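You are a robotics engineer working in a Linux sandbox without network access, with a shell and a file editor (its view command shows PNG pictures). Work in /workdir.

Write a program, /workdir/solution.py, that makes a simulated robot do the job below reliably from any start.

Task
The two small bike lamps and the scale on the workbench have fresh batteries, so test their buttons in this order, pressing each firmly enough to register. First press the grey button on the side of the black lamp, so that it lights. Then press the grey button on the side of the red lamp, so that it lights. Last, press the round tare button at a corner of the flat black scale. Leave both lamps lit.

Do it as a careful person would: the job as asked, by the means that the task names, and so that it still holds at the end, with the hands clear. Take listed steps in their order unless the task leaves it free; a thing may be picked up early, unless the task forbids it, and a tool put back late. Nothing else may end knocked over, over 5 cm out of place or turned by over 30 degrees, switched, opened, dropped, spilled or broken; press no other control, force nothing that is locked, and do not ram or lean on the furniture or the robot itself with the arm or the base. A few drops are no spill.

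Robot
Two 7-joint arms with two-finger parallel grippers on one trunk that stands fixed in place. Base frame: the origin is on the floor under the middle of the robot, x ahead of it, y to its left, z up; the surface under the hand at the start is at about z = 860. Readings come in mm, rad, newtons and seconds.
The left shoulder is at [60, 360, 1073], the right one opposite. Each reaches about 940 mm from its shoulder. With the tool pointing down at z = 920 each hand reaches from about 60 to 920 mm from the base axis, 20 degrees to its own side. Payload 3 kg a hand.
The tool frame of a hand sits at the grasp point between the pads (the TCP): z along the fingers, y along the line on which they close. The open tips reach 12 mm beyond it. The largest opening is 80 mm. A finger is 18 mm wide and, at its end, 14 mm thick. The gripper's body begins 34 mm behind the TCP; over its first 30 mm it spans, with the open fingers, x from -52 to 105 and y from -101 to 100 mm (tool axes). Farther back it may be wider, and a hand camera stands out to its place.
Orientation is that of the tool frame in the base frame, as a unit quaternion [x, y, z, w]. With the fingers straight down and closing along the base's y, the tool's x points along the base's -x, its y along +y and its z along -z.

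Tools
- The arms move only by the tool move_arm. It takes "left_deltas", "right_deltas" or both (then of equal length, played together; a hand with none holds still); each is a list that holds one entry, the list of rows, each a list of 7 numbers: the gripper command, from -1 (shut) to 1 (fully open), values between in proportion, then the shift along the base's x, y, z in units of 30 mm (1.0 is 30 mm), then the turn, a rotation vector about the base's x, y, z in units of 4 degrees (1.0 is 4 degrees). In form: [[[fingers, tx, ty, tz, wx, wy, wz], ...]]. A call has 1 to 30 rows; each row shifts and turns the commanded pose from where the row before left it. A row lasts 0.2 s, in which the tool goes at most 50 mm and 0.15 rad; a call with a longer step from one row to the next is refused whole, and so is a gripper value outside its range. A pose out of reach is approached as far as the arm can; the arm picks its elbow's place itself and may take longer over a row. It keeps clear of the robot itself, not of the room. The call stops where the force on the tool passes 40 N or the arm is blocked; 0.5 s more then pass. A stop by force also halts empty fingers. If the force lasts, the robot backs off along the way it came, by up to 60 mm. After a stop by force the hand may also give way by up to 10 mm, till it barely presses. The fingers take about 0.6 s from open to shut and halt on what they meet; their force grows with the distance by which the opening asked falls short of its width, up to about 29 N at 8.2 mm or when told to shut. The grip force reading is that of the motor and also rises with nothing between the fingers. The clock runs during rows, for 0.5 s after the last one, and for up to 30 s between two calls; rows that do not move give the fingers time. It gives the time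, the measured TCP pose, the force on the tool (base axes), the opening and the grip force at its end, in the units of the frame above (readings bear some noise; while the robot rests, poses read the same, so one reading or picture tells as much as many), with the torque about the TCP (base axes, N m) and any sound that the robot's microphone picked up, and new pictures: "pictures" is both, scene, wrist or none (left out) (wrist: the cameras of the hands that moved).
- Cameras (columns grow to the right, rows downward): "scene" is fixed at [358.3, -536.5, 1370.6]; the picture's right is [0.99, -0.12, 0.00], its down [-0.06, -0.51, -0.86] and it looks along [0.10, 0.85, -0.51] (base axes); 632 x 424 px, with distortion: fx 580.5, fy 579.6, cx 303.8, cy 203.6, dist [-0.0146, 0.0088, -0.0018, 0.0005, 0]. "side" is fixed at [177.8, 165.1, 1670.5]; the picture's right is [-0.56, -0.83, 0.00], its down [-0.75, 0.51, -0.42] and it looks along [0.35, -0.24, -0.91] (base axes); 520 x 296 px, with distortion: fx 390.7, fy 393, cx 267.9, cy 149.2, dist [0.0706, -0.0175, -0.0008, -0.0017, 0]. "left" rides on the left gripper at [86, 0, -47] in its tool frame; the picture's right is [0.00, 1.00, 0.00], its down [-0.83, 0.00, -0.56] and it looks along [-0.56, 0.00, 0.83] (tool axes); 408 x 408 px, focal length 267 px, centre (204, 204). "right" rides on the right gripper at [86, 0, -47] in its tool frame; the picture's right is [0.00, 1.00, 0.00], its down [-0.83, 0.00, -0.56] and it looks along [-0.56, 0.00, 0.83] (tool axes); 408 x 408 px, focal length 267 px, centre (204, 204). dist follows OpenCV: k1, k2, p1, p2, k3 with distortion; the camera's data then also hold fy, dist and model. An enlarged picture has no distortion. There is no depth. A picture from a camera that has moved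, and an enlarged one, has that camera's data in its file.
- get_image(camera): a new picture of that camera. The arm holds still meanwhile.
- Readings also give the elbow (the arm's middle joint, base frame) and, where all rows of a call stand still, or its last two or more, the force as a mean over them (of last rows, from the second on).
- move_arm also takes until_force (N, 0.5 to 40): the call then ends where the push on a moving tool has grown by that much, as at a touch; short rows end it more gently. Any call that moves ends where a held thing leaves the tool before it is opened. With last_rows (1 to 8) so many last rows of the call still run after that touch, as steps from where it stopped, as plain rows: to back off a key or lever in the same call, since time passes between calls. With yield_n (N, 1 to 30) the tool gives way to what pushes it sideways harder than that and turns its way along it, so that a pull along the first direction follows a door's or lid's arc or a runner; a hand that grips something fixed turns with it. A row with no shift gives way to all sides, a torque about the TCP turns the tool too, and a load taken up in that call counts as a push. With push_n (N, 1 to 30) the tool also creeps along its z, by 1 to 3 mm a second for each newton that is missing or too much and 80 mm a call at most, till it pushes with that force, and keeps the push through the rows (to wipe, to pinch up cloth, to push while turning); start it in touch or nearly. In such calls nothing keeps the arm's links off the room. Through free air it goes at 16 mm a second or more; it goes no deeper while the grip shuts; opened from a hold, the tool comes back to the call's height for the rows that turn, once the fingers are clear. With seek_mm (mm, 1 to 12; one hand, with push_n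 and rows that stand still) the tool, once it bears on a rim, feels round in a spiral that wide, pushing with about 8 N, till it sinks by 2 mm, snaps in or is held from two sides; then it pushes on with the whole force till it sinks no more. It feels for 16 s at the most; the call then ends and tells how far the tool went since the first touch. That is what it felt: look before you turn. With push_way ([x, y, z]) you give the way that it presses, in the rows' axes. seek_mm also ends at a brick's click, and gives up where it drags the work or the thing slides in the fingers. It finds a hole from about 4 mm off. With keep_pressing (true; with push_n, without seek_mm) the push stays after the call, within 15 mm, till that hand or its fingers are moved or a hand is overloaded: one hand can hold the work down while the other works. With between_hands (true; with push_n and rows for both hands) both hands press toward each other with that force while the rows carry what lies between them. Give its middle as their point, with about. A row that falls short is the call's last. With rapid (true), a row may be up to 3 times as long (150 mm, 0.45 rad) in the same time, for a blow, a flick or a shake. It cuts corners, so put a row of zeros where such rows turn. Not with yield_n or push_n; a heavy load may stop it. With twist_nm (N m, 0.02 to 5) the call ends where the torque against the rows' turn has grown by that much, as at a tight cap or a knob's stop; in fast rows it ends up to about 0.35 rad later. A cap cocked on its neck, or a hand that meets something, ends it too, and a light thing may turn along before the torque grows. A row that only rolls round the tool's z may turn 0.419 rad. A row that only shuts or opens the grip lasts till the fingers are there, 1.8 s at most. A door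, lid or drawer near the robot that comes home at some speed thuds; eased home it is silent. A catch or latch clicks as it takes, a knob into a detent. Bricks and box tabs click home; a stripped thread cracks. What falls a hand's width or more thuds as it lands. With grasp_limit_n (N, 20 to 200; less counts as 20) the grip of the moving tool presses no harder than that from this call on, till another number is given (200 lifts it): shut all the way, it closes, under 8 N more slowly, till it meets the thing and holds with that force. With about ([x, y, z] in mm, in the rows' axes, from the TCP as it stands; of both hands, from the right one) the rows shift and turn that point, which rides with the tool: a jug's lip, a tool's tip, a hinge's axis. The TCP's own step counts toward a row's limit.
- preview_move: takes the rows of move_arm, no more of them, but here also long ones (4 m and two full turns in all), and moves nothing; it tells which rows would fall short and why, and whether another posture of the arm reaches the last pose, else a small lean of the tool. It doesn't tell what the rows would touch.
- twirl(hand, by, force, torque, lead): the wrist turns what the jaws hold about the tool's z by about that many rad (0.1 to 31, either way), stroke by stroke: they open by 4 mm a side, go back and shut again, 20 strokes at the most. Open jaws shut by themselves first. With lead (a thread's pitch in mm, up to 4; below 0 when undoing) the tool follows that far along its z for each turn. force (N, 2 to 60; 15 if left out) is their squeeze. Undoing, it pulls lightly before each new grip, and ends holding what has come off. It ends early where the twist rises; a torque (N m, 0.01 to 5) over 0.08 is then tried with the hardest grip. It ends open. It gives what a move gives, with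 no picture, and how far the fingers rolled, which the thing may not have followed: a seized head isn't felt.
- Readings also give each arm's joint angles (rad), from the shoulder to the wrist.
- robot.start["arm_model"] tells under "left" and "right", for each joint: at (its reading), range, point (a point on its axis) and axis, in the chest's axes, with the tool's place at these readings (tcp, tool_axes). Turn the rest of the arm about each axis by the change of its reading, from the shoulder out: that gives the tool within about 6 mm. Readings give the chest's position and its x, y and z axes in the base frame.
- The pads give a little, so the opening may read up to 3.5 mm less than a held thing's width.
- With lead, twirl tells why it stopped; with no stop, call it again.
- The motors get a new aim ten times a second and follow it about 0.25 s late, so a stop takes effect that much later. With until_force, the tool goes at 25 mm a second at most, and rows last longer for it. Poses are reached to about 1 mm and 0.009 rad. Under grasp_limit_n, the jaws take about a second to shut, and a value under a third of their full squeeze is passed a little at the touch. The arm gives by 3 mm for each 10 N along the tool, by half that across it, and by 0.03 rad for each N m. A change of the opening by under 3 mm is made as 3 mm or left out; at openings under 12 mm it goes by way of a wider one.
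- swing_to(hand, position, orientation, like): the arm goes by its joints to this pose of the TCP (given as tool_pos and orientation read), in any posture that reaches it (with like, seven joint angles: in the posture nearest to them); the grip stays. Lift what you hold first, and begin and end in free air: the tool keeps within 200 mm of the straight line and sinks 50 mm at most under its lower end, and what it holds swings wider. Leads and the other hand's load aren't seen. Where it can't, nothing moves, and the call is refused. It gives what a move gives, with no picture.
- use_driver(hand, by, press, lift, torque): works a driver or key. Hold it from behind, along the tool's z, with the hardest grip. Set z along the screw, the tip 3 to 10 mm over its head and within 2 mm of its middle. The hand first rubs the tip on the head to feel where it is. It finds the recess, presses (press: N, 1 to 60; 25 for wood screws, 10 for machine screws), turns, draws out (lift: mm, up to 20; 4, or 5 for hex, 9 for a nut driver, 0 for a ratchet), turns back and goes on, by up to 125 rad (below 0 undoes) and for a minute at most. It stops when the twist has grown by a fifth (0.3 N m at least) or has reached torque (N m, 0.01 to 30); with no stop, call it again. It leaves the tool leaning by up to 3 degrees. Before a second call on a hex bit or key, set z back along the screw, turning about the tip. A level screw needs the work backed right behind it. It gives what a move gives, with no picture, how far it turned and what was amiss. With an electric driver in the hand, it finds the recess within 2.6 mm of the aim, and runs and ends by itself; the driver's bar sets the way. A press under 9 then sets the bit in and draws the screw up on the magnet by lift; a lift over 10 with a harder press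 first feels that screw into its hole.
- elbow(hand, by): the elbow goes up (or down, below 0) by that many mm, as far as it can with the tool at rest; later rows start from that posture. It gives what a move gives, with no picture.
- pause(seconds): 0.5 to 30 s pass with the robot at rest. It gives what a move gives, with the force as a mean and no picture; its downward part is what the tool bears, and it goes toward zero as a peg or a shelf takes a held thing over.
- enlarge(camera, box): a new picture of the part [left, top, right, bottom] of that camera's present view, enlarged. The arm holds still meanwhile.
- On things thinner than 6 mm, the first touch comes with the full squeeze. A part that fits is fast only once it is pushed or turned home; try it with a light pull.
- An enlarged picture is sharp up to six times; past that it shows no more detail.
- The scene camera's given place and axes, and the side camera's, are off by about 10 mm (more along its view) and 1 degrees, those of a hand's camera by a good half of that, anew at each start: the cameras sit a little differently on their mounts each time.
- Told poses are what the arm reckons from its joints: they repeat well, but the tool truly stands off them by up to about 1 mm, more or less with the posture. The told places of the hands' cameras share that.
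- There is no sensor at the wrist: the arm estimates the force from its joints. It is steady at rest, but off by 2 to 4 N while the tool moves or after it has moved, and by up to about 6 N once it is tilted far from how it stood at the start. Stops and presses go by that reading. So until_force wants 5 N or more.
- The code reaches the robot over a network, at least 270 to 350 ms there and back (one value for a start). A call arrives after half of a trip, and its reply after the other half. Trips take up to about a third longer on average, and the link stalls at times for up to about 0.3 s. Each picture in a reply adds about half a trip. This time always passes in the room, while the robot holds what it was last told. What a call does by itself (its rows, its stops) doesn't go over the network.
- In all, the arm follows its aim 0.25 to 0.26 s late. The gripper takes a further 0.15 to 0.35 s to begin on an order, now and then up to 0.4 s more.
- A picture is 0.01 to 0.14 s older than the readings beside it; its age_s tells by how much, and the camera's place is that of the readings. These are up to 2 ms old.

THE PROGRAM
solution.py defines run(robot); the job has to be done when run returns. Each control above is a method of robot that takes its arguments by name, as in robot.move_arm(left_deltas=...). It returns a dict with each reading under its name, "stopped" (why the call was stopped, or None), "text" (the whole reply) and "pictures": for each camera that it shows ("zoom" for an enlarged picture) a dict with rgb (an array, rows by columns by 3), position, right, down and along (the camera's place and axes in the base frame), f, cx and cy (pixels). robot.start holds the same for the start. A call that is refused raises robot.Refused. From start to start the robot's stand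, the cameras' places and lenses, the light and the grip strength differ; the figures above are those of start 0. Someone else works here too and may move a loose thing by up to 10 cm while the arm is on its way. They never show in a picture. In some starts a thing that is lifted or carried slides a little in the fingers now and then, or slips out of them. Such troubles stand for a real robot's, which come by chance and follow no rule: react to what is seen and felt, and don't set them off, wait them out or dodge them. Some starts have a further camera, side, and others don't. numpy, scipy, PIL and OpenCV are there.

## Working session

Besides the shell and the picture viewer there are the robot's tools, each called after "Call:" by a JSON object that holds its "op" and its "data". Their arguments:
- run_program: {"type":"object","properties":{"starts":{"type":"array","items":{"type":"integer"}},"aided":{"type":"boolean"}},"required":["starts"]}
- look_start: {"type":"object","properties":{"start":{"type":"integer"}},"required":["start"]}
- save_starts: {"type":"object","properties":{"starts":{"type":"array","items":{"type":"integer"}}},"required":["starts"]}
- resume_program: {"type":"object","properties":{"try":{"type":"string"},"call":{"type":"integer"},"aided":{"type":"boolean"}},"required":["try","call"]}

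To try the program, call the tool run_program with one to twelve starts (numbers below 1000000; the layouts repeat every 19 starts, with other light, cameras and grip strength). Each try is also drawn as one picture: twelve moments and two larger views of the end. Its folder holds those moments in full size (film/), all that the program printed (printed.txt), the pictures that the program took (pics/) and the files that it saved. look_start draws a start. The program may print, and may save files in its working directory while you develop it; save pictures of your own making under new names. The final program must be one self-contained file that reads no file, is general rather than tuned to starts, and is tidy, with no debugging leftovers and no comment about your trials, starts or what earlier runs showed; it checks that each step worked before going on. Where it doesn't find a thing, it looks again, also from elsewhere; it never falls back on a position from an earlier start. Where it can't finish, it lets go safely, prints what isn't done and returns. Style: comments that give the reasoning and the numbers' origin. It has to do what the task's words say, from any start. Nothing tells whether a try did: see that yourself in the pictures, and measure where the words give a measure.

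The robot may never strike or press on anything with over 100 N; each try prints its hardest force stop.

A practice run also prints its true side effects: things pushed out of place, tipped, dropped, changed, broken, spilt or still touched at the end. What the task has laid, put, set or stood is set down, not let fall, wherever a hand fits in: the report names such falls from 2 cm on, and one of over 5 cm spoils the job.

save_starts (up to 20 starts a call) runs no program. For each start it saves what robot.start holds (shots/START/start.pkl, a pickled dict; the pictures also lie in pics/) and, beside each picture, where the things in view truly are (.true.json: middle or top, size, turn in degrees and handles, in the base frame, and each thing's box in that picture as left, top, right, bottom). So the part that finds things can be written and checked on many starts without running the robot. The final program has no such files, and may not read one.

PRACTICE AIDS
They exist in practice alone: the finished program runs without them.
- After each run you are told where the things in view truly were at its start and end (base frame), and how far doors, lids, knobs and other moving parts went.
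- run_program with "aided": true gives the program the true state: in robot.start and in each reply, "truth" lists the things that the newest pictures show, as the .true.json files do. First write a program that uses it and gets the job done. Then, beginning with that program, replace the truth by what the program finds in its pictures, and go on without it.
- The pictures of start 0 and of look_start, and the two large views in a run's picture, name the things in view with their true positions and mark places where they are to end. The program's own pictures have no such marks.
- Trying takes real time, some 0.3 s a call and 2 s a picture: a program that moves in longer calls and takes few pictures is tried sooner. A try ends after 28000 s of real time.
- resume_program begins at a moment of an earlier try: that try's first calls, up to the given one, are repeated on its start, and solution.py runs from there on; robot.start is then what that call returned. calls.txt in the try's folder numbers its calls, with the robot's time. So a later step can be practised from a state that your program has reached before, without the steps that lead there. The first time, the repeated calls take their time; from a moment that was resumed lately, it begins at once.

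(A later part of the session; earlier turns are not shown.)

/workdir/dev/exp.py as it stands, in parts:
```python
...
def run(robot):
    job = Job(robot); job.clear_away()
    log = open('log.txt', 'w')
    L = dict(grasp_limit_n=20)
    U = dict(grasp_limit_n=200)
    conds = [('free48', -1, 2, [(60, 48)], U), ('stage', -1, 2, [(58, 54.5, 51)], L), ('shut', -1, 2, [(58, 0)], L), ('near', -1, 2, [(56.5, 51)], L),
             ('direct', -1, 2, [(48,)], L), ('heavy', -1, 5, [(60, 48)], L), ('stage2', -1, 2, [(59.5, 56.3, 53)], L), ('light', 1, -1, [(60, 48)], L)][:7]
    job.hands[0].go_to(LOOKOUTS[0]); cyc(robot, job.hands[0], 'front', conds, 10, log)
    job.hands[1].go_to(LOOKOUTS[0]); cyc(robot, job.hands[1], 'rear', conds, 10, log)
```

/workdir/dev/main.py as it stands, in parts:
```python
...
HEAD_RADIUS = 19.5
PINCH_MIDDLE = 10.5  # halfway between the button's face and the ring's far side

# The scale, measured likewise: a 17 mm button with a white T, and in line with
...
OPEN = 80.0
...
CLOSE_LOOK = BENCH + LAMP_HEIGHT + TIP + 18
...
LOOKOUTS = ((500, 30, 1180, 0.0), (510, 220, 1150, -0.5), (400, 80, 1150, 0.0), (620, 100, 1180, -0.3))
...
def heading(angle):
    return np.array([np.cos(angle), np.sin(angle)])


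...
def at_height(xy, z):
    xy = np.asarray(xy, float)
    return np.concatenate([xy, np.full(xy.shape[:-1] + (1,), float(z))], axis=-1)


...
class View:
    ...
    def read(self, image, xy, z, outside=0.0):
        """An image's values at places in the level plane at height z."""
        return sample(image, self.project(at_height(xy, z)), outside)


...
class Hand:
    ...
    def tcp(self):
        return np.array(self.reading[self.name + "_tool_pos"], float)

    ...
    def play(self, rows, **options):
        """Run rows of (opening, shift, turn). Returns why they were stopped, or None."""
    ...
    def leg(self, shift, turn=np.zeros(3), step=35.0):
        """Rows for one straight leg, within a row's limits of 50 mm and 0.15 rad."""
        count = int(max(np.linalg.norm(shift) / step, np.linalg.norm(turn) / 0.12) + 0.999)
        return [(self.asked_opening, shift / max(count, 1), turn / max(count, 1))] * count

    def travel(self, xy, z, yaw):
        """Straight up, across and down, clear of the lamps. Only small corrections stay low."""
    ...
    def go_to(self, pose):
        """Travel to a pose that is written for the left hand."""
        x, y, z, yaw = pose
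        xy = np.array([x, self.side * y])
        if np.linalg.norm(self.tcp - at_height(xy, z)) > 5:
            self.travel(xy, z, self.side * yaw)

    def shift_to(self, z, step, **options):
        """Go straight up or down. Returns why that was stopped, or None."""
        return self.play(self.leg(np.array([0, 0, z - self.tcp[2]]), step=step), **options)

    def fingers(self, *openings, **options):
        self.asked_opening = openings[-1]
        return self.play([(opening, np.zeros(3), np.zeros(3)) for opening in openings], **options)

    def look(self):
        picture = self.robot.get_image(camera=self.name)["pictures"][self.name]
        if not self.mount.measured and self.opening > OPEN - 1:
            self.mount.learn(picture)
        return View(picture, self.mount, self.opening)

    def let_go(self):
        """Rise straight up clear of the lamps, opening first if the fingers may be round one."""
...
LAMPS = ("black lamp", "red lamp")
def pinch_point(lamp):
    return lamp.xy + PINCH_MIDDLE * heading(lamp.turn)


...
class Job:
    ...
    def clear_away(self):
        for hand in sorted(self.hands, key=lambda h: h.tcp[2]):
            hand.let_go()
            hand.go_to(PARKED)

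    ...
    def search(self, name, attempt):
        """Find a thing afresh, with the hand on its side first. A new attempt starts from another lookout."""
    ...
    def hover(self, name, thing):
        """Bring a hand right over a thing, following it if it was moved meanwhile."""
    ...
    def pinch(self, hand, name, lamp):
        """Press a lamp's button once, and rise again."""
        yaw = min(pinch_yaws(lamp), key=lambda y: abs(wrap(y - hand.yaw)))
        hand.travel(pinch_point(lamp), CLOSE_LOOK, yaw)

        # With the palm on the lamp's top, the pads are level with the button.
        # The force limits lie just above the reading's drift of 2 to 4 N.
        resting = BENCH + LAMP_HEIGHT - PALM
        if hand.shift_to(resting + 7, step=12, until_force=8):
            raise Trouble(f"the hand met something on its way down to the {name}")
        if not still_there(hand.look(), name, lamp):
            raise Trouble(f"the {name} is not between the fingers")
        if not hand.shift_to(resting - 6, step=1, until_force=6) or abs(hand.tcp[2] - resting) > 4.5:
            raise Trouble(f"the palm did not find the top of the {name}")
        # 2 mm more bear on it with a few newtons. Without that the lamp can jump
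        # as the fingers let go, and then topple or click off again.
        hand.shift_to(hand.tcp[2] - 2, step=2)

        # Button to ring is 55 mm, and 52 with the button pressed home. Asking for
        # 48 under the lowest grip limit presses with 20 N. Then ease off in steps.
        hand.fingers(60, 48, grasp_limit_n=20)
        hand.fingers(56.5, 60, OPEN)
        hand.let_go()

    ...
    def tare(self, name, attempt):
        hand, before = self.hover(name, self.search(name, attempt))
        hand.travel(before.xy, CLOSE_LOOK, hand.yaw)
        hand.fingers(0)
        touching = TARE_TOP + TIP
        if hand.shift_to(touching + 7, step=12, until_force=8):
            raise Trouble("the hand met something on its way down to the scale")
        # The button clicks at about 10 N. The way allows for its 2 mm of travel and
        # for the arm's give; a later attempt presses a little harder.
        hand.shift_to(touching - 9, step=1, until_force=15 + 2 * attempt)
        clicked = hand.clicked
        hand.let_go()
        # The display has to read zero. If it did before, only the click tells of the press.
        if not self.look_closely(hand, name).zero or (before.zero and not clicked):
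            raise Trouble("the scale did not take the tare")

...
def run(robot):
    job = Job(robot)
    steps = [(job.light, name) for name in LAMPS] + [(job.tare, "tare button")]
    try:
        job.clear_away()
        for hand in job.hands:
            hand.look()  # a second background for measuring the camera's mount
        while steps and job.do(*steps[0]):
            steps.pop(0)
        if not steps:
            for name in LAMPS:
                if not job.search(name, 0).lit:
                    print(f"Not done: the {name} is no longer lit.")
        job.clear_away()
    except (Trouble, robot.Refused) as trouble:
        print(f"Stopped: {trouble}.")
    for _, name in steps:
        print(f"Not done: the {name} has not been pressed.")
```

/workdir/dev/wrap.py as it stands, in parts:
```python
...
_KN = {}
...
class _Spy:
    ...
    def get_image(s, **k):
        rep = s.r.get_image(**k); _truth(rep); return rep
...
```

Call:
{"op": "run_program", "data": {"starts": [2], "aided": true}}

```text
start 2: the program ran to its end; ended at 1192 s after 718 calls; force stops 0; side effects: rear lamp was pushed out of place; front lamp was pushed out of place; picture: runs/019_start2/film.png
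truly, at the start (base frame, mm): front lamp button middle [605.0, 0.0, 912.0], slid to -0.0 (shut 0.0, open 2.0); rear lamp button middle [645.0, -140.0, 912.0], slid to -0.0 (shut 0.0, open 2.0); kitchen scale tare button middle [594.0, 115.0, 879.0], slid to -0.0 (shut 0.0, open 2.0); kitchen scale middle [680.0, 170.0, 869.0], turned -90.0 degrees; brake lever screw middle [773.0, 319.0, 881.0], turned to 0.0 degrees (shut -720.0, open 760.0); brake lever arm middle [775.0, 257.0, 867.0], turned to -0.0 degrees (shut 0.0, open 32.0); brake lever middle [788.0, 323.0, 868.0], turned -164.0 degrees; rear bike lamp middle [669.0, -140.0, 904.0], turned -90.0 degrees; front bike lamp middle [629.0, 0.0, 904.0], turned -90.0 degrees; rack clamp middle [899.0, 282.0, 867.0], turned -60.0 degrees; rack clamp bolt middle [909.0, 266.0, 879.0], turned to 0.0 degrees (shut -720.0, open 760.0); handlebar stem middle [836.0, 494.0, 880.0], turned -78.0 degrees; spare crank arm middle [921.0, 463.0, 870.0], turned -96.0 degrees; tube drawer middle [691.0, 30.0, 734.0], slid to 0.0 (shut 0.0, open 340.0)
truly, at the end (base frame, mm): front lamp button middle [506.0, -8.0, 912.0], slid to -0.0 (shut 0.0, open 2.0); rear lamp button middle [542.0, -132.0, 912.0], slid to -0.0 (shut 0.0, open 2.0); kitchen scale tare button middle [594.0, 115.0, 879.0], slid to -0.0 (shut 0.0, open 2.0); rear bike lamp middle [566.0, -135.0, 904.0], turned -95.0 degrees
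truly, parts that move: front lamp button slides from 0 (shut) to 2 (open) mm: -0 at the start, -0 to 2 on the way, -0 at the end; rear lamp button slides from 0 (shut) to 2 (open) mm: -0 at the start, -0 to 2 on the way, -0 at the end; kitchen scale tare button slides from 0 (shut) to 2 (open) mm: -0 at the start, -0 to -0 on the way, -0 at the end; brake lever screw turns from -720 (shut) to 760 (open) degrees: 0 at the start, 0 to 0 on the way, 0 at the end; brake lever arm turns from 0 (shut) to 32 (open) degrees: -0 at the start, -0 to -0 on the way, -0 at the end; rack clamp bolt turns from -720 (shut) to 760 (open) degrees: 0 at the start, 0 to 0 on the way, 0 at the end; tube drawer slides from 0 (shut) to 340 (open) mm: 0 at the start, 0 to 0 on the way, 0 at the end
front free48 1111111111
front stage 2212111111
front shut 1111112111
front near 1111111111
front direct 1111121111
front heavy 1111111112
front stage2 1111111112
rear free48 1111111111
rear stage 2111111111
rear shut 2111111121
rear near 1111111111
rear direct 1111111112
rear heavy 1111111111
rear stage2 1121122111
```

```bash
cd /workdir && grep -E "^front (free48|near) " runs/019_start2/log.txt | sed -E 's/p0=\[[^]]*\]//; s/rel=None//' | cut -c7-190 | head -8
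python3 - <<'EOF'
s=open('/workdir/dev/exp.py').read()
a=s.index("    conds = [('free48'"); b=s.index("    job.hands[0].go_to(LOOKOUTS[0]); cyc")
s=s[:a]+"""    conds = [(f'{nm}{o:+}', o, 3, cl, kw) for nm, cl, kw in (('free48', [(60, 48)], U), ('near', [(56.5, 51)], L), ('freenear', [(57, 50)], U)) for o in (-1.5, 0, 2)]
"""+s[b:]
s=s.replace("conds, 10, log","conds, 7, log")
open('/workdir/dev/exp.py','w').write(s)
EOF
cat dev/main.py dev/exp.py > solution.py
```

```text
free48  c0=[629.0, 0.0, 904.0] f0=[1.1, -0.7, 3.5] ['click'] o=52.1 g=23.7 F=[-0.3, 0.5, 3.9] c1=[627.0, 0.0, 904.0] 0  c2=[628.0, 0.0, 904.0] yaw=-90.0 tilt=0
near  c0=[626.0, 0.0, 904.0] f0=[-0.1, -1.4, 1.5] ['click'] o=52.2 g=19.2 F=[-0.4, -0.7, 0.9] c1=[624.0, 0.0, 904.0] 0  c2=[623.0, 0.0, 904.0] yaw=-90.0 tilt=0
free48  c0=[620.0, 1.0, 904.0] f0=[-0.4, -0.6, 3.3] ['click'] o=52.1 g=24.5 F=[-0.6, -0.4, 3.8] c1=[617.0, 1.0, 904.0] 0  c2=[618.0, 1.0, 904.0] yaw=-89.0 tilt=0
near  c0=[614.0, -1.0, 904.0] f0=[1.2, -0.3, 2.4] ['click'] o=52.2 g=18.8 F=[1.3, -0.7, 1.7] c1=[612.0, -1.0, 904.0] 0  c2=[612.0, -1.0, 904.0] yaw=-89.0 tilt=0
free48  c0=[607.0, 0.0, 904.0] f0=[0.3, -0.8, -0.1] ['click'] o=52.1 g=24.0 F=[-0.7, 0.5, 0.4] c1=[605.0, -1.0, 904.0] 0  c2=[606.0, -1.0, 904.0] yaw=-89.0 tilt=0
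near  c0=[602.0, 0.0, 904.0] f0=[0.6, -0.4, 1.7] ['click'] o=52.2 g=19.2 F=[-0.1, -0.8, 2.0] c1=[600.0, -1.0, 904.0] 0  c2=[600.0, -1.0, 904.0] yaw=-89.0 tilt=0
free48  c0=[596.0, -1.0, 904.0] f0=[0.7, -1.5, 1.0] ['click'] o=52.1 g=24.1 F=[0.2, -1.7, 0.6] c1=[594.0, -1.0, 904.0] 0  c2=[595.0, -1.0, 904.0] yaw=-89.0 tilt=0
near  c0=[594.0, -2.0, 904.0] f0=[0.2, 0.2, 1.3] ['click'] o=52.2 g=18.5 F=[0.3, 0.7, 2.3] c1=[592.0, -2.0, 904.0] 0  c2=[593.0, -2.0, 904.0] yaw=-90.0 tilt=0
```

Call:
{"op": "run_program", "data": {"starts": [6,7], "aided": true}}

```text
start 6: the program ran to its end; ended at 1103 s after 648 calls; force stops 0; side effects: none; picture: runs/020_start6/film.png
truly, at the start (base frame, mm): front lamp button middle [555.0, 50.0, 912.0], slid to -0.0 (shut 0.0, open 2.0); kitchen scale tare button middle [544.0, 165.0, 879.0], slid to -0.0 (shut 0.0, open 2.0); rear bike lamp middle [619.0, -90.0, 904.0], turned -90.0 degrees; cleaning brush middle [795.0, -90.0, 877.0], turned -5.0 degrees; sanding block middle [800.0, -190.0, 875.0], turned 0.0 degrees; degreaser bottle cap middle [960.0, -50.0, 1043.0], turned -96.0 degrees; front bike lamp middle [579.0, 50.0, 904.0], turned -90.0 degrees; grease tin middle [785.0, -310.0, 871.0], turned -90.0 degrees; sponge middle [790.0, 0.0, 876.0]; kitchen scale middle [630.0, 220.0, 869.0], turned -90.0 degrees; nut middle [895.0, -195.0, 864.0], turned 10.0 degrees; degreaser bottle middle [960.0, -50.0, 954.0], turned -96.0 degrees; bolt middle [925.0, -150.0, 869.0], turned -30.0 degrees; brake lever screw middle [723.0, 369.0, 881.0], turned to 0.0 degrees (shut -720.0, open 760.0); brake lever arm middle [725.0, 307.0, 867.0], turned to -0.0 degrees (shut 0.0, open 32.0); washer middle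 [950.0, -240.0, 861.0], turned 50.0 degrees
truly, at the end (base frame, mm): front lamp button middle [527.0, 42.0, 912.0], slid to -0.0 (shut 0.0, open 2.0); rear lamp button middle [573.0, -89.0, 912.0], slid to -0.0 (shut 0.0, open 2.0); kitchen scale tare button middle [544.0, 165.0, 879.0], slid to -0.0 (shut 0.0, open 2.0); kitchen scale middle [630.0, 220.0, 869.0], turned -90.0 degrees; paint brush middle [755.0, -510.0, 868.0], turned -86.0 degrees; brake lever arm middle [725.0, 307.0, 867.0], turned to -0.0 degrees (shut 0.0, open 32.0)
truly, parts that move: front lamp button slides from 0 (shut) to 2 (open) mm: -0 at the start, -0 to 2 on the way, -0 at the end; kitchen scale tare button slides from 0 (shut) to 2 (open) mm: -0 at the start, -0 to -0 on the way, -0 at the end; brake lever screw turns from -720 (shut) to 760 (open) degrees: 0 at the start, 0 to 0 on the way, 0 at the end; brake lever arm turns from 0 (shut) to 32 (open) degrees: -0 at the start, -0 to -0 on the way, -0 at the end; rear lamp button slides from 0 (shut) to 2 (open) mm: -0 at the start, -0 to 2 on the way, -0 at the end; tube drawer slides from 0 (shut) to 340 (open) mm: 0 at the start, 0 to 0 on the way, 0 at the end; rag drawer slides from 0 (shut) to 340 (open) mm: 0 at the start, 0 to 0 on the way, 0 at the end
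front free48-1.5 1111111
front free48+0 1111111
front free48+2 2222111
front near-1.5 1111111
front near+0 1111111
front near+2 2212222
front freenear-1.5 1111111
front freenear+0 1111111
front freenear+2 2222222
rear free48-1.5 1111111
rear free48+0 1111111
rear free48+2 1112111
rear near-1.5 1111111
rear near+0 1211111
rear near+2 2222221
rear freenear-1.5 1111111
rear freenear+0 1111112
rear freenear+2 2211122

start 7: the program ran to its end; ended at 1098 s after 648 calls; force stops 0; side effects: none; picture: runs/020_start7/film.png
truly, at the start (base frame, mm): front lamp button middle [605.0, -50.0, 912.0], slid to -0.0 (shut 0.0, open 2.0); rear lamp button middle [645.0, -190.0, 912.0], slid to -0.0 (shut 0.0, open 2.0); kitchen scale tare button middle [594.0, 65.0, 879.0], slid to -0.0 (shut 0.0, open 2.0); kitchen scale middle [680.0, 120.0, 869.0], turned -90.0 degrees; front bike lamp middle [629.0, -50.0, 904.0], turned -90.0 degrees; brake lever arm middle [775.0, 207.0, 867.0], turned to -0.0 degrees (shut 0.0, open 32.0); rear bike lamp middle [669.0, -190.0, 904.0], turned -90.0 degrees; brake lever screw middle [773.0, 269.0, 881.0], turned to 0.0 degrees (shut -720.0, open 760.0); brake lever middle [788.0, 273.0, 868.0], turned -164.0 degrees; rack clamp bolt middle [909.0, 216.0, 879.0], turned to 0.0 degrees (shut -720.0, open 760.0); rack clamp middle [899.0, 232.0, 867.0], turned -60.0 degrees; sponge middle [840.0, -100.0, 876.0]; stem bolt middle [849.0, 383.0, 905.0], turned to 0.0 degrees (shut -720.0, open 760.0); tube drawer middle [691.0, -20.0, 734.0], slid to 0.0 (shut 0.0, open 340.0); handlebar stem middle [836.0, 444.0, 880.0], turned -78.0 degrees; cleaning brush middle [845.0, -190.0, 877.0], turned -5.0 degrees
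truly, at the end (base frame, mm): front lamp button middle [578.0, -56.0, 912.0], slid to -0.0 (shut 0.0, open 2.0); rear lamp button middle [630.0, -188.0, 912.0], slid to -0.0 (shut 0.0, open 2.0); kitchen scale tare button middle [594.0, 65.0, 879.0], slid to -0.0 (shut 0.0, open 2.0); rear bike lamp middle [653.0, -184.0, 904.0], turned -80.0 degrees
truly, parts that move: front lamp button slides from 0 (shut) to 2 (open) mm: -0 at the start, -0 to 2 on the way, -0 at the end; rear lamp button slides from 0 (shut) to 2 (open) mm: -0 at the start, -0 to 2 on the way, -0 at the end; kitchen scale tare button slides from 0 (shut) to 2 (open) mm: -0 at the start, -0 to -0 on the way, -0 at the end; brake lever arm turns from 0 (shut) to 32 (open) degrees: -0 at the start, -0 to -0 on the way, -0 at the end; brake lever screw turns from -720 (shut) to 760 (open) degrees: 0 at the start, 0 to 0 on the way, 0 at the end; rack clamp bolt turns from -720 (shut) to 760 (open) degrees: 0 at the start, 0 to 0 on the way, 0 at the end; stem bolt turns from -720 (shut) to 760 (open) degrees: 0 at the start, 0 to 0 on the way, 0 at the end; tube drawer slides from 0 (shut) to 340 (open) mm: 0 at the start, 0 to 0 on the way, 0 at the end
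front free48-1.5 1111111
front free48+0 1111111
front free48+2 1211222
front near-1.5 2112111
front near+0 2111111
front near+2 2121122
front freenear-1.5 1111111
front freenear+0 1111111
front freenear+2 2222122
rear free48-1.5 1111111
rear free48+0 1121111
rear free48+2 2121111
rear near-1.5 1111111
rear near+0 1111212
rear near+2 2122221
rear freenear-1.5 1111111
rear freenear+0 1111111
rear freenear+2 2212222
```

```bash
cd /workdir && python3 - <<'EOF'
s=open('/workdir/dev/exp.py').read()
a=s.index("    conds = [(f'{nm}"); b=s.index("    job.hands[0].go_to(LOOKOUTS[0]); cyc")
s=s[:a]+"""    conds = [(f'free48{o:+}', o, 2.5, [(60, 48)], {}) for o in (-5, 5, -3.5, 3.5, -2.5, 2.5, -1.5, 1)]
"""+s[b:]
s=s.replace("conds, 7, log","conds, 8, log")
open('/workdir/dev/exp.py','w').write(s)
EOF
cat dev/main.py dev/exp.py > solution.py
```

```text
(no output)
```

Call:
{"op": "run_program", "data": {"starts": [4,9], "aided": true}}

```text
start 4: the program ran to its end; ended at 1076 s after 658 calls; force stops 0; side effects: none; picture: runs/021_start4/film.png
truly, at the start (base frame, mm): front lamp button middle [605.0, -50.0, 912.0], slid to -0.0 (shut 0.0, open 2.0); rear lamp button middle [645.0, -190.0, 912.0], slid to -0.0 (shut 0.0, open 2.0); kitchen scale tare button middle [594.0, 65.0, 879.0], slid to -0.0 (shut 0.0, open 2.0); front bike lamp middle [629.0, -50.0, 904.0], turned -90.0 degrees; kitchen scale middle [680.0, 120.0, 869.0], turned -90.0 degrees; rear bike lamp middle [669.0, -190.0, 904.0], turned -90.0 degrees; brake lever arm middle [775.0, 207.0, 867.0], turned to -0.0 degrees (shut 0.0, open 32.0); brake lever screw middle [773.0, 269.0, 881.0], turned to 0.0 degrees (shut -720.0, open 760.0); brake lever middle [788.0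, 274.0, 868.0], turned -164.0 degrees; tube drawer middle [691.0, -20.0, 734.0], slid to 0.0 (shut 0.0, open 340.0); sanding block middle [850.0, -290.0, 875.0], turned 0.0 degrees; cleaning brush middle [845.0, -190.0, 877.0], turned -5.0 degrees; grease tin middle [835.0, -410.0, 871.0], turned -90.0 degrees
truly, at the end (base frame, mm): front lamp button middle [581.0, -61.0, 912.0], slid to -0.0 (shut 0.0, open 2.0); rear lamp button middle [625.0, -189.0, 912.0], slid to -0.0 (shut 0.0, open 2.0); kitchen scale tare button middle [594.0, 65.0, 879.0], slid to -0.0 (shut 0.0, open 2.0); rear bike lamp middle [648.0, -184.0, 904.0], turned -78.0 degrees
truly, parts that move: front lamp button slides from 0 (shut) to 2 (open) mm: -0 at the start, -0 to 2.1 on the way, -0 at the end; rear lamp button slides from 0 (shut) to 2 (open) mm: -0 at the start, -0 to 2.1 on the way, -0 at the end; kitchen scale tare button slides from 0 (shut) to 2 (open) mm: -0 at the start, -0 to -0 on the way, -0 at the end; brake lever arm turns from 0 (shut) to 32 (open) degrees: -0 at the start, -0 to -0 on the way, -0 at the end; brake lever screw turns from -720 (shut) to 760 (open) degrees: 0 at the start, 0 to 0 on the way, 0 at the end; tube drawer slides from 0 (shut) to 340 (open) mm: 0 at the start, 0 to 0 on the way, 0 at the end; rack clamp bolt turns from -720 (shut) to 760 (open) degrees: 0 at the start, 0 to 0 on the way, 0 at the end
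front free48-5 11111111
front free48+5 22222222
front free48-3.5 11111111
front free48+3.5 22222222
front free48-2.5 11111111
front free48+2.5 21222122
front free48-1.5 11111111
front free48+1 11111111
rear free48-5 11111111
rear free48+5 22222222
rear free48-3.5 11111121
rear free48+3.5 22222222
rear free48-2.5 11111111
rear free48+2.5 21222122
rear free48-1.5 11111111
rear free48+1 11111111

start 9: the program ran to its end; ended at 1145 s after 658 calls; force stops 0; side effects: none; picture: runs/021_start9/film.png
truly, at the start (base frame, mm): front lamp button middle [555.0, 50.0, 912.0], slid to -0.0 (shut 0.0, open 2.0); rear lamp button middle [595.0, -90.0, 912.0], slid to -0.0 (shut 0.0, open 2.0); kitchen scale tare button middle [544.0, 165.0, 879.0], slid to -0.0 (shut 0.0, open 2.0); kitchen scale middle [630.0, 220.0, 869.0], turned -90.0 degrees; brake lever screw middle [723.0, 369.0, 881.0], turned to 0.0 degrees (shut -720.0, open 760.0); brake lever arm middle [725.0, 307.0, 867.0], turned to -0.0 degrees (shut 0.0, open 32.0); rear bike lamp middle [619.0, -90.0, 904.0], turned -90.0 degrees; brake lever middle [738.0, 373.0, 868.0], turned -164.0 degrees; grease tin middle [785.0, -310.0, 871.0], turned -90.0 degrees; sanding block middle [800.0, -190.0, 875.0], turned 0.0 degrees; front bike lamp middle [579.0, 50.0, 904.0], turned -90.0 degrees; cleaning brush middle [795.0, -90.0, 877.0], turned -5.0 degrees; stem bolt middle [799.0, 483.0, 905.0], turned to 0.0 degrees (shut -720.0, open 760.0); paint brush middle [755.0, -510.0, 868.0], turned -86.0 degrees; nut middle [895.0, -195.0, 864.0], turned 10.0 degrees; rack clamp bolt middle [859.0, 316.0, 879.0], turned to 0.0 degrees (shut -720.0, open 760.0)
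truly, at the end (base frame, mm): front lamp button middle [524.0, 40.0, 912.0], slid to -0.0 (shut 0.0, open 2.0); rear lamp button middle [564.0, -85.0, 912.0], slid to -0.0 (shut 0.0, open 2.0); kitchen scale tare button middle [544.0, 165.0, 879.0], slid to -0.0 (shut 0.0, open 2.0); brake lever screw middle [723.0, 369.0, 881.0], turned to 0.0 degrees (shut -720.0, open 760.0); kitchen scale middle [630.0, 220.0, 869.0], turned -90.0 degrees; brake lever middle [738.0, 373.0, 868.0], turned -164.0 degrees; paint brush middle [755.0, -510.0, 868.0], turned -86.0 degrees; brake lever arm middle [725.0, 307.0, 867.0], turned to -0.0 degrees (shut 0.0, open 32.0)
truly, parts that move: front lamp button slides from 0 (shut) to 2 (open) mm: -0 at the start, -0 to 2 on the way, -0 at the end; rear lamp button slides from 0 (shut) to 2 (open) mm: -0 at the start, -0 to 2 on the way, -0 at the end; kitchen scale tare button slides from 0 (shut) to 2 (open) mm: -0 at the start, -0 to -0 on the way, -0 at the end; brake lever screw turns from -720 (shut) to 760 (open) degrees: 0 at the start, 0 to 0 on the way, 0 at the end; brake lever arm turns from 0 (shut) to 32 (open) degrees: -0 at the start, -0 to -0 on the way, -0 at the end; stem bolt turns from -720 (shut) to 760 (open) degrees: 0 at the start, 0 to 0 on the way, 0 at the end; rack clamp bolt turns from -720 (shut) to 760 (open) degrees: 0 at the start, 0 to 0 on the way, 0 at the end; tube drawer slides from 0 (shut) to 340 (open) mm: 0 at the start, 0 to 0 on the way, 0 at the end
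front free48-5 11111111
front free48+5 22222222
front free48-3.5 11111111
front free48+3.5 22222222
front free48-2.5 11112111
front free48+2.5 22122222
front free48-1.5 11111111
front free48+1 11111111
rear free48-5 11111111
rear free48+5 22222222
rear free48-3.5 11111111
rear free48+3.5 22222222
rear free48-2.5 11111111
rear free48+2.5 21222122
rear free48-1.5 11111111
rear free48+1 11121111
```

```bash
cd /workdir && cat > dev/exp2.py <<'EOF'

# ======== experiment
def run(robot):
    job = Job(robot); job.clear_away()
    for h in job.hands: h.look()
    hand, t = job.hover('tare button', job.search('tare button', 0))
    hand.travel(t.xy, CLOSE_LOOK, hand.yaw); hand.fingers(0)
    hand.shift_to(896, step=12)
    z = np.zeros(3); out = []
    for k in range(16):
        hand.play([(0, np.array([0, 0, -0.7]), z), (0, z, z), (0, z, z), (0, z, z)], pictures='wrist')
        r = hand.reading; T = r['truth']; T = T if isinstance(T, list) else T['things']
        b = [q for q in T if 'tare' in q['name']]
        if k == 0: print(b)
        out.append(f"{hand.tcp[2]:.1f} {r[hand.name+'_wrist_force'][2]} {r.get('heard') or ''} {[v for kk,v in b[0].items() if 'slid' in kk or kk in ('at','joint','value')] if b else ''}")
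        if r[hand.name+'_wrist_force'][2] > 24: break
    print('; '.join(out))
    hand.let_go()
EOF
cat dev/main.py dev/exp2.py > solution.py
```

```text
(no output)
```

Call:
{"op": "run_program", "data": {"starts": [6], "aided": true}}

```text
start 6: the program ran to its end; ended at 60 s after 29 calls; force stops 0; side effects: none; picture: runs/022_start6/film.png
truly, at the start (base frame, mm): front lamp button middle [555.0, 50.0, 912.0], slid to -0.0 (shut 0.0, open 2.0); kitchen scale tare button middle [544.0, 165.0, 879.0], slid to -0.0 (shut 0.0, open 2.0); rear bike lamp middle [619.0, -90.0, 904.0], turned -90.0 degrees; cleaning brush middle [795.0, -90.0, 877.0], turned -5.0 degrees; sanding block middle [800.0, -190.0, 875.0], turned 0.0 degrees; degreaser bottle cap middle [960.0, -50.0, 1043.0], turned -96.0 degrees; front bike lamp middle [579.0, 50.0, 904.0], turned -90.0 degrees; grease tin middle [785.0, -310.0, 871.0], turned -90.0 degrees; sponge middle [790.0, 0.0, 876.0]; kitchen scale middle [630.0, 220.0, 869.0], turned -90.0 degrees; nut middle [895.0, -195.0, 864.0], turned 10.0 degrees; degreaser bottle middle [960.0, -50.0, 954.0], turned -96.0 degrees; bolt middle [925.0, -150.0, 869.0], turned -30.0 degrees; brake lever screw middle [723.0, 369.0, 881.0], turned to 0.0 degrees (shut -720.0, open 760.0); brake lever arm middle [725.0, 307.0, 867.0], turned to -0.0 degrees (shut 0.0, open 32.0); washer middle [950.0, -240.0, 861.0], turned 50.0 degrees
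truly, at the end (base frame, mm): kitchen scale tare button middle [544.0, 165.0, 879.0], slid to -0.0 (shut 0.0, open 2.0); front bike lamp middle [579.0, 50.0, 904.0], turned -90.0 degrees; kitchen scale middle [630.0, 220.0, 869.0], turned -90.0 degrees; brake lever arm middle [725.0, 307.0, 867.0], turned to -0.0 degrees (shut 0.0, open 32.0); rear bike lamp middle [619.0, -90.0, 904.0], turned -90.0 degrees; tube drawer middle [641.0, 80.0, 734.0], slid to 0.0 (shut 0.0, open 340.0); sponge middle [790.0, 0.0, 876.0]; rack clamp middle [849.0, 332.0, 867.0], turned -60.0 degrees; cleaning brush middle [795.0, -90.0, 877.0], turned -5.0 degrees; paint brush middle [755.0, -510.0, 868.0], turned -86.0 degrees; sanding block middle [800.0, -190.0, 875.0], turned 0.0 degrees
truly, parts that move: front lamp button slides from 0 (shut) to 2 (open) mm: -0 at the start, -0 to -0 on the way, -0 at the end; kitchen scale tare button slides from 0 (shut) to 2 (open) mm: -0 at the start, -0 to 2 on the way, -0 at the end; brake lever screw turns from -720 (shut) to 760 (open) degrees: 0 at the start, 0 to 0 on the way, 0 at the end; brake lever arm turns from 0 (shut) to 32 (open) degrees: -0 at the start, -0 to -0 on the way, -0 at the end; rear lamp button slides from 0 (shut) to 2 (open) mm: -0 at the start, -0 to -0 on the way, -0 at the end; tube drawer slides from 0 (shut) to 340 (open) mm: 0 at the start, 0 to 0 on the way, 0 at the end
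[{'name': 'kitchen scale tare button', 'centre': [544.0, 165.0, 879.0], 'handles': [[544.0, 165.0, 881.0]], 'moves': 'slides', 'axis': [0.0, 0.0, -1.0], 'now': -0.0, 'shut_open': [0.0, 2.0]}]
896.0 0.8  []; 894.9 0.9  []; 893.8 1.4  []; 893.8 1.5  []; 892.7 0.6  []; 892.3 1.9  []; 891.8 2.4 click []; 891.3 3.0  []; 890.8 3.3  []; 890.7 5.6  []; 890.7 5.7  []; 890.7 8.0  []; 890.6 10.3  []; 890.6 10.4  []; 890.6 12.6  []; 890.6 14.9  []
```

```bash
cd /workdir && python3 - <<'EOF'
s=open('dev/main.py').read()
def rep(a,b):
    global s
    assert s.count(a)==1,a
    s=s.replace(a,b)
rep("""PINCH_MIDDLE = 10.5  # halfway between the button's face and the ring's far side
""","""# Halfway between the two is 10.5. The pinch aims 2.5 short of that, so that the
# ring's finger arrives first: shoved along by its button, a lamp clicks on and off.
PINCH_AIM = 8.0
""")
rep("lamp.xy + PINCH_MIDDLE *","lamp.xy + PINCH_AIM *")
rep("""        # Button to ring is 55 mm, and 52 with the button pressed home. Asking for
        # 48 under the lowest grip limit presses with 20 N. Then ease off in steps.
        hand.fingers(60, 48, grasp_limit_n=20)
""","""        # Button to ring is 55 mm, and 52 with the button pressed home. Asking for
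        # 48 presses it in one stroke with about 24 N. Then ease off in steps.
        hand.fingers(60, 48)
""")
rep("""    def fingers(self, *openings, **options):
        self.asked_opening = openings[-1]
        return self.play([(opening, np.zeros(3), np.zeros(3)) for opening in openings], **options)
""","""    def fingers(self, *openings):
        self.asked_opening = openings[-1]
        self.play([(opening, np.zeros(3), np.zeros(3)) for opening in openings])
""")
rep("""        # The button clicks at about 10 N. The way allows for its 2 mm of travel and
        # for the arm's give; a later attempt presses a little harder.
        hand.shift_to(touching - 9, step=1, until_force=15 + 2 * attempt)
""","""        # The button clicks at 3 N and is home at 5; 12 N leaves room for the reading's
        # drift. The way allows for its 2 mm of travel and for 4 mm of give in the arm.
        hand.shift_to(touching - 9, step=1, until_force=12)
""")
rep("""        print(f"Not done: the {name} has not been pressed.")""","""        print(f"Not done: the test of the {name}.")""")
open('dev/main.py','w').write(s)
EOF
cat > dev/mover.py <<'EOF'

# ======== practice-only mover
_hover = Job.hover
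_moved = set()
def _mv(job, name):
    rng = np.random.default_rng(int(abs(job.robot.start['left_tool_pos'][0]) * 10) + len(_moved))
    hand = max(job.hands, key=lambda h: -abs(h.tcp[1])); back = hand.tcp; yaw0 = hand.yaw
    sc = np.array(_KN['kitchen scale']['centre'][:2])
    if name in LAMPS:
        k, o = ('front bike lamp', 'rear bike lamp')[::1 if name == 'black lamp' else -1]
        t = _KN[k]; a = np.radians(t['yaw'] + 90); xy = np.array(t['centre'][:2]) - 9.5 * heading(a)
        while True:
            d = rng.uniform(55, 100) * heading(rng.uniform(0, 6.3)); n = xy + d
            if np.linalg.norm(n - _KN[o]['centre'][:2]) > 85 and n[1] < sc[1] - 115 and sc[0] - 130 < n[0] < sc[0] + 55: break
        turn = rng.uniform(-0.65, 0.65)
        hand.travel(xy, CLOSE_LOOK, a); hand.shift_to(919, step=12); hand.fingers(40, 27); hand.shift_to(930, step=4)
        hand.play(hand.leg(at_height(d, 0), np.array([0, 0, turn]), step=15)); hand.shift_to(919, step=3); hand.fingers(35, 45, OPEN); hand.let_go()
        print('mover', name, np.round(d), round(np.degrees(turn)))
    else:
        p = sc + [rng.uniform(-50, 50), -105]
        if np.linalg.norm(p - _KN['front bike lamp']['centre'][:2]) < 130: p = sc + [-135, rng.uniform(-30, 30)]; d = np.array([70, 0, 0.]); yw = 0
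        else: d = np.array([0, 80, 0.]); yw = 0
        if np.linalg.norm(p - _KN['front bike lamp']['centre'][:2]) > 130:
            hand.travel(p, CLOSE_LOOK, yw); hand.fingers(0); hand.shift_to(878, step=12, until_force=8); hand.play(hand.leg(d, step=8)); hand.play(hand.leg(-d / 10, step=8)); hand.let_go()
            print('mover scale', d)
    hand.travel(back[:2], back[2], yaw0)
    job.robot.get_image(camera=hand.name)
def hover(self, name, thing):
    if name not in _moved:
        _mv(self, name); _moved.add(name)
    return _hover(self, name, thing)
Job.hover = hover
EOF
cat dev/main.py dev/wrap.py dev/mover.py > solution.py
```

```text
(no output)
```

Call:
{"op": "run_program", "data": {"starts": [0,1,10,11], "aided": true}}

```text
start 0: the program ran to its end; ended at 133 s after 62 calls; force stops 0; side effects: front lamp was pushed out of place; picture: runs/023_start0/film.png
truly, at the start (base frame, mm): front lamp button middle [555.0, 50.0, 912.0], slid to -0.0 (shut 0.0, open 2.0); rear lamp button middle [595.0, -90.0, 912.0], slid to -0.0 (shut 0.0, open 2.0); kitchen scale tare button middle [544.0, 165.0, 879.0], slid to -0.0 (shut 0.0, open 2.0); rear bike lamp middle [619.0, -90.0, 904.0], turned -90.0 degrees; kitchen scale middle [630.0, 220.0, 869.0], turned -90.0 degrees; front bike lamp middle [579.0, 50.0, 904.0], turned -90.0 degrees; brake lever arm middle [725.0, 307.0, 867.0], turned to -0.0 degrees (shut 0.0, open 32.0); brake lever screw middle [723.0, 369.0, 881.0], turned to 0.0 degrees (shut -720.0, open 760.0); brake lever middle [738.0, 373.0, 868.0], turned -164.0 degrees; cleaning brush middle [795.0, -90.0, 877.0], turned -5.0 degrees; sanding block middle [800.0, -190.0, 875.0], turned 0.0 degrees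; sponge middle [790.0, 0.0, 876.0]; rack clamp bolt middle [859.0, 316.0, 879.0], turned to 0.0 degrees (shut -720.0, open 760.0); rack clamp middle [849.0, 332.0, 867.0], turned -60.0 degrees; stem bolt middle [799.0, 483.0, 905.0], turned to 0.0 degrees (shut -720.0, open 760.0); grease tin middle [785.0, -310.0, 871.0], turned -90.0 degrees
truly, at the end (base frame, mm): front lamp button middle [608.0, 92.0, 912.0], slid to -0.0 (shut 0.0, open 2.0); rear lamp button middle [595.0, -90.0, 912.0], slid to -0.0 (shut 0.0, open 2.0); kitchen scale tare button middle [544.0, 165.0, 879.0], slid to -0.0 (shut 0.0, open 2.0); kitchen scale middle [630.0, 220.0, 869.0], turned -90.0 degrees; paint brush middle [755.0, -510.0, 868.0], turned -86.0 degrees; brake lever arm middle [725.0, 307.0, 867.0], turned to -0.0 degrees (shut 0.0, open 32.0)
truly, parts that move: front lamp button slides from 0 (shut) to 2 (open) mm: -0 at the start, -0 to -0 on the way, -0 at the end; rear lamp button slides from 0 (shut) to 2 (open) mm: -0 at the start, -0 to -0 on the way, -0 at the end; kitchen scale tare button slides from 0 (shut) to 2 (open) mm: -0 at the start, -0 to -0 on the way, -0 at the end; brake lever arm turns from 0 (shut) to 32 (open) degrees: -0 at the start, -0 to -0 on the way, -0 at the end; brake lever screw turns from -720 (shut) to 760 (open) degrees: 0 at the start, 0 to 0 on the way, 0 at the end; rack clamp bolt turns from -720 (shut) to 760 (open) degrees: 0 at the start, 0 to 0 on the way, 0 at the end; stem bolt turns from -720 (shut) to 760 (open) degrees: 0 at the start, 0 to 0 on the way, 0 at the end; tube drawer slides from 0 (shut) to 340 (open) mm: 0 at the start, 0 to 0 on the way, 0 at the end
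mover black lamp [52. 40.] -11
Attempt 1: the left camera does not show its finger pads clearly.
Attempt 2: the left camera does not show its finger pads clearly.
Attempt 3: the left camera does not show its finger pads clearly.
Attempt 4: the left camera does not show its finger pads clearly.
Attempt 5: the left camera does not show its finger pads clearly.
Not done: the test of the black lamp.
Not done: the test of the red lamp.
Not done: the test of the tare button.

start 1: the program ran to its end; ended at 202 s after 89 calls; force stops 0; side effects: rear lamp was pushed out of place; front lamp was pushed out of place; scale was pushed out of place; picture: runs/023_start1/film.png
truly, at the start (base frame, mm): front lamp button middle [605.0, -50.0, 912.0], slid to -0.0 (shut 0.0, open 2.0); rear lamp button middle [645.0, -190.0, 912.0], slid to -0.0 (shut 0.0, open 2.0); kitchen scale tare button middle [594.0, 65.0, 879.0], slid to -0.0 (shut 0.0, open 2.0); rear bike lamp middle [669.0, -190.0, 904.0], turned -90.0 degrees; brake lever screw middle [773.0, 269.0, 881.0], turned to 0.0 degrees (shut -720.0, open 760.0); kitchen scale middle [680.0, 120.0, 869.0], turned -90.0 degrees; brake lever arm middle [775.0, 207.0, 867.0], turned to -0.0 degrees (shut 0.0, open 32.0); brake lever middle [788.0, 273.0, 868.0], turned -164.0 degrees; front bike lamp middle [629.0, -50.0, 904.0], turned -90.0 degrees; stem bolt middle [849.0, 383.0, 905.0], turned to 0.0 degrees (shut -720.0, open 760.0); handlebar stem middle [836.0, 444.0, 880.0], turned -78.0 degrees; rack clamp bolt middle [909.0, 216.0, 879.0], turned to 0.0 degrees (shut -720.0, open 760.0); rack clamp middle [899.0, 232.0, 867.0], turned -60.0 degrees; cleaning brush middle [845.0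, -190.0, 877.0], turned -5.0 degrees; sanding block middle [850.0, -290.0, 875.0], turned 0.0 degrees; sponge middle [840.0, -100.0, 876.0]
truly, at the end (base frame, mm): rear lamp button middle [559.0, -227.0, 912.0], slid to -0.0 (shut 0.0, open 2.0); kitchen scale tare button middle [596.0, 142.0, 879.0], slid to -0.0 (shut 0.0, open 2.0); rear bike lamp middle [582.0, -232.0, 904.0], turned -103.0 degrees; front bike lamp middle [588.0, -131.0, 904.0], turned -103.0 degrees
truly, parts that move: front lamp button slides from 0 (shut) to 2 (open) mm: -0 at the start, -0 to 2 on the way, -0 at the end; rear lamp button slides from 0 (shut) to 2 (open) mm: -0 at the start, -0 to 2 on the way, -0 at the end; kitchen scale tare button slides from 0 (shut) to 2 (open) mm: -0 at the start, -0 to 1.6 on the way, -0 at the end; brake lever screw turns from -720 (shut) to 760 (open) degrees: 0 at the start, 0 to 0 on the way, 0 at the end; brake lever arm turns from 0 (shut) to 32 (open) degrees: -0 at the start, -0 to -0 on the way, -0 at the end; stem bolt turns from -720 (shut) to 760 (open) degrees: 0 at the start, 0 to 0 on the way, 0 at the end; rack clamp bolt turns from -720 (shut) to 760 (open) degrees: 0 at the start, 0 to 0 on the way, 0 at the end; tube drawer slides from 0 (shut) to 340 (open) mm: 0 at the start, 0 to 0 on the way, 0 at the end
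mover black lamp [-38. -80.] -13
mover red lamp [-84. -40.] -13
Attempt 1: the red lamp is not under the hand.
mover scale [ 0. 80.  0.]
Attempt 1: the tare button is not under the hand.

start 10: the program ran to its end; ended at 189 s after 87 calls; force stops 0; side effects: front lamp was pushed out of place; scale was pushed out of place; rear lamp was pushed out of place; picture: runs/023_start10/film.png
truly, at the start (base frame, mm): front lamp button middle [605.0, -50.0, 912.0], slid to -0.0 (shut 0.0, open 2.0); rear lamp button middle [645.0, -190.0, 912.0], slid to -0.0 (shut 0.0, open 2.0); kitchen scale tare button middle [594.0, 65.0, 879.0], slid to -0.0 (shut 0.0, open 2.0); kitchen scale middle [680.0, 120.0, 869.0], turned -90.0 degrees; rear bike lamp middle [669.0, -190.0, 904.0], turned -90.0 degrees; brake lever screw middle [773.0, 269.0, 881.0], turned to 0.0 degrees (shut -720.0, open 760.0); brake lever arm middle [775.0, 207.0, 867.0], turned to -0.0 degrees (shut 0.0, open 32.0); brake lever middle [788.0, 274.0, 868.0], turned -164.0 degrees; front bike lamp middle [629.0, -50.0, 904.0], turned -90.0 degrees; stem bolt middle [849.0, 383.0, 905.0], turned to 0.0 degrees (shut -720.0, open 760.0); rack clamp middle [899.0, 233.0, 867.0], turned -60.0 degrees; rack clamp bolt middle [908.0, 217.0, 879.0], turned to 0.0 degrees (shut -720.0, open 760.0); sanding block middle [850.0, -290.0, 875.0], turned 0.0 degrees; handlebar stem middle [836.0, 444.0, 880.0], turned -78.0 degrees; cleaning brush middle [845.0, -190.0, 877.0], turned -5.0 degrees; grease tin middle [835.0, -410.0, 871.0], turned -90.0 degrees
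truly, at the end (base frame, mm): rear lamp button middle [588.0, -186.0, 912.0], slid to -0.0 (shut 0.0, open 2.0); kitchen scale tare button middle [646.0, 65.0, 879.0], slid to -0.0 (shut 0.0, open 2.0); rear bike lamp middle [609.0, -175.0, 904.0], turned -62.0 degrees
truly, parts that move: front lamp button slides from 0 (shut) to 2 (open) mm: -0 at the start, -0 to 2.1 on the way, -0 at the end; rear lamp button slides from 0 (shut) to 2 (open) mm: -0 at the start, -0 to 2 on the way, -0 at the end; kitchen scale tare button slides from 0 (shut) to 2 (open) mm: -0 at the start, -0 to 1.5 on the way, -0 at the end; brake lever screw turns from -720 (shut) to 760 (open) degrees: 0 at the start, 0 to 0 on the way, 0 at the end; brake lever arm turns from 0 (shut) to 32 (open) degrees: -0 at the start, -0 to -0 on the way, -0 at the end; stem bolt turns from -720 (shut) to 760 (open) degrees: 0 at the start, 0 to 0 on the way, 0 at the end; rack clamp bolt turns from -720 (shut) to 760 (open) degrees: 0 at the start, 0 to 0 on the way, 0 at the end; tube drawer slides from 0 (shut) to 340 (open) mm: 0 at the start, 0 to 0 on the way, 0 at the end
mover black lamp [-60. -36.] -13
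Attempt 1: the black lamp is not under the hand.
mover red lamp [-58.  12.] 27
Attempt 1: the red lamp is not under the hand.
mover scale [70.  0.  0.]

start 11: the program ran to its end; ended at 191 s after 88 calls; force stops 0; side effects: scale was pushed out of place; front lamp was pushed out of place; rear lamp was pushed out of place; picture: runs/023_start11/film.png
truly, at the start (base frame, mm): front lamp button middle [605.0, 0.0, 912.0], slid to -0.0 (shut 0.0, open 2.0); rear lamp button middle [645.0, -140.0, 912.0], slid to -0.0 (shut 0.0, open 2.0); kitchen scale tare button middle [594.0, 115.0, 879.0], slid to -0.0 (shut 0.0, open 2.0); kitchen scale middle [680.0, 170.0, 869.0], turned -90.0 degrees; front bike lamp middle [629.0, 0.0, 904.0], turned -90.0 degrees; brake lever arm middle [775.0, 257.0, 867.0], turned to -0.0 degrees (shut 0.0, open 32.0); brake lever screw middle [773.0, 319.0, 881.0], turned to 0.0 degrees (shut -720.0, open 760.0); rear bike lamp middle [669.0, -140.0, 904.0], turned -90.0 degrees; brake lever middle [788.0, 323.0, 868.0], turned -164.0 degrees; rack clamp bolt middle [909.0, 266.0, 879.0], turned to 0.0 degrees (shut -720.0, open 760.0); rack clamp middle [899.0, 282.0, 867.0], turned -60.0 degrees; tube drawer middle [691.0, 30.0, 734.0], slid to 0.0 (shut 0.0, open 340.0); sponge middle [840.0, -50.0, 876.0]; handlebar stem middle [836.0, 494.0, 880.0], turned -78.0 degrees
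truly, at the end (base frame, mm): front lamp button middle [659.0, -23.0, 912.0], slid to -0.0 (shut 0.0, open 2.0); rear lamp button middle [663.0, -200.0, 912.0], slid to -0.0 (shut 0.0, open 2.0); kitchen scale tare button middle [635.0, 113.0, 879.0], slid to -0.0 (shut 0.0, open 2.0); rear bike lamp middle [687.0, -205.0, 904.0], turned -101.0 degrees
truly, parts that move: front lamp button slides from 0 (shut) to 2 (open) mm: -0 at the start, -0 to 2 on the way, -0 at the end; rear lamp button slides from 0 (shut) to 2 (open) mm: -0 at the start, -0 to 2 on the way, -0 at the end; kitchen scale tare button slides from 0 (shut) to 2 (open) mm: -0 at the start, -0 to 1.7 on the way, -0 at the end; brake lever arm turns from 0 (shut) to 32 (open) degrees: -0 at the start, -0 to -0 on the way, -0 at the end; brake lever screw turns from -720 (shut) to 760 (open) degrees: 0 at the start, 0 to 0 on the way, 0 at the end; rack clamp bolt turns from -720 (shut) to 760 (open) degrees: 0 at the start, 0 to 0 on the way, 0 at the end; tube drawer slides from 0 (shut) to 340 (open) mm: 0 at the start, 0 to 0 on the way, 0 at the end; rag drawer slides from 0 (shut) to 340 (open) mm: 0 at the start, 0 to 0 on the way, 0 at the end
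mover black lamp [ 59. -24.] 4
Attempt 1: the black lamp is not under the hand.
mover red lamp [ 20. -64.] -11
Attempt 1: the red lamp is not under the hand.
mover scale [70.  0.  0.]
```

```bash
cd /workdir && ls runs/023_start0/pics | head -20; cat runs/023_start0/pics/$(ls runs/023_start0/pics | grep json | head -1) | head -c 700; echo; cat dev/data.py; cat dev/t_mount.py | head -40
```

```text
000_left.json
000_left.png
000_right.json
000_right.png
000_scene.json
000_scene.png
000_side.json
000_side.png
004_left.json
004_left.png
005_right.json
005_right.png
007_left.json
007_left.png
020_left.json
020_left.png
022_left.json
022_left.png
024_left.json
024_left.png
{"position": [464.2, 256.1, 1163.3], "right": [0.0002, 1.0, 0.0007], "down": [0.8265, -0.0005, 0.563], "along": [0.563, 0.0005, -0.8265], "f": 266.7, "cx": 204.0, "cy": 204.0, "age_s": 0.038}
import pickle,glob,numpy as np,cv2
def load():
    D={}
    for s in range(1,13):
        D[s]=pickle.load(open(f'/workdir/runs/005_start{s}/log.pkl','rb'))
    return D
def get(D,s,tag,k=0):
    L=[e for e in D[s] if e['tag']==tag]
    return L[k] if len(L)>k else None
def sheet(ims,out,cols=4,size=None,labels=None):
    o=[]
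    for i,im in enumerate(ims):
        im=np.ascontiguousarray(im)
        if im.ndim==2: im=np.dstack([im]*3)
        im=im.astype(np.uint8)
        if size: 
            s=size/max(im.shape[:2]); im=cv2.resize(im,None,fx=s,fy=s,interpolation=cv2.INTER_CUBIC if s>1 else cv2.INTER_AREA)
        im=im[:,:,::-1].copy()
        if labels: cv2.putText(im,str(labels[i]),(3,14),0,.45,(0,255,255),1)
        o.append(im)
    H=max(i.shape[0] for i in o); W=max(i.shape[1] for i in o)
    o=[np.pad(i,((0,H-i.shape[0]),(0,W-i.shape[1]),(0,0))) for i in o]
    while len(o)%cols: o.append(np.zeros_like(o[0]))
    cv2.imwrite(out,np.vstack([np.hstack(o[i:i+cols]) for i in range(0,len(o),cols)]))
from sol import *
from data import *
import time
D=load(); N=pickle.load(open('shifts2.pkl','rb')); out={}
def shot(e): return Shot(e['pic'],*e['pose'],e['opening'])
e=get(D,1,'survey');z=get(D,1,'surveyzoom_front'); print(camera_axes(e['pic'])-camera_axes(z['pic']),z['pic']['f'],z['pic']['cx'])
for s,h in N:
    es=[e for e in D[s] if e['hand']==h and e['opening']>79 and 'zoom' not in e['tag'] and 'down' not in e['tag']]
    tri=es[:2]+[e for e in es if e['tag'] in('survey','survey_scale')][:1]
    t=time.time(); sh,roll,fit=fit_mount([shot(e) for e in tri]); t=time.time()-t
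    A=camera_axes(tri[-1]['pic'])@tri[-1]['pose'][1]
    o=[fit_mount([shot(e) for e in q]) for q in (es[:2],es[-3:],es[:1])]
    print(s,h,(sh@A).round(1),'vs old',(sh@A-N[s,h]).round(1),'roll',round(np.degrees(roll),1),'fit',round(float(fit),2),'others',[(round(np.abs(x[0]-sh).max(),1).item(),round(float(x[2]),2)) for x in o],round(t,1))
    out[s,h]=(sh,roll)
pickle.dump(out,open('mounts.pkl','wb'))
```

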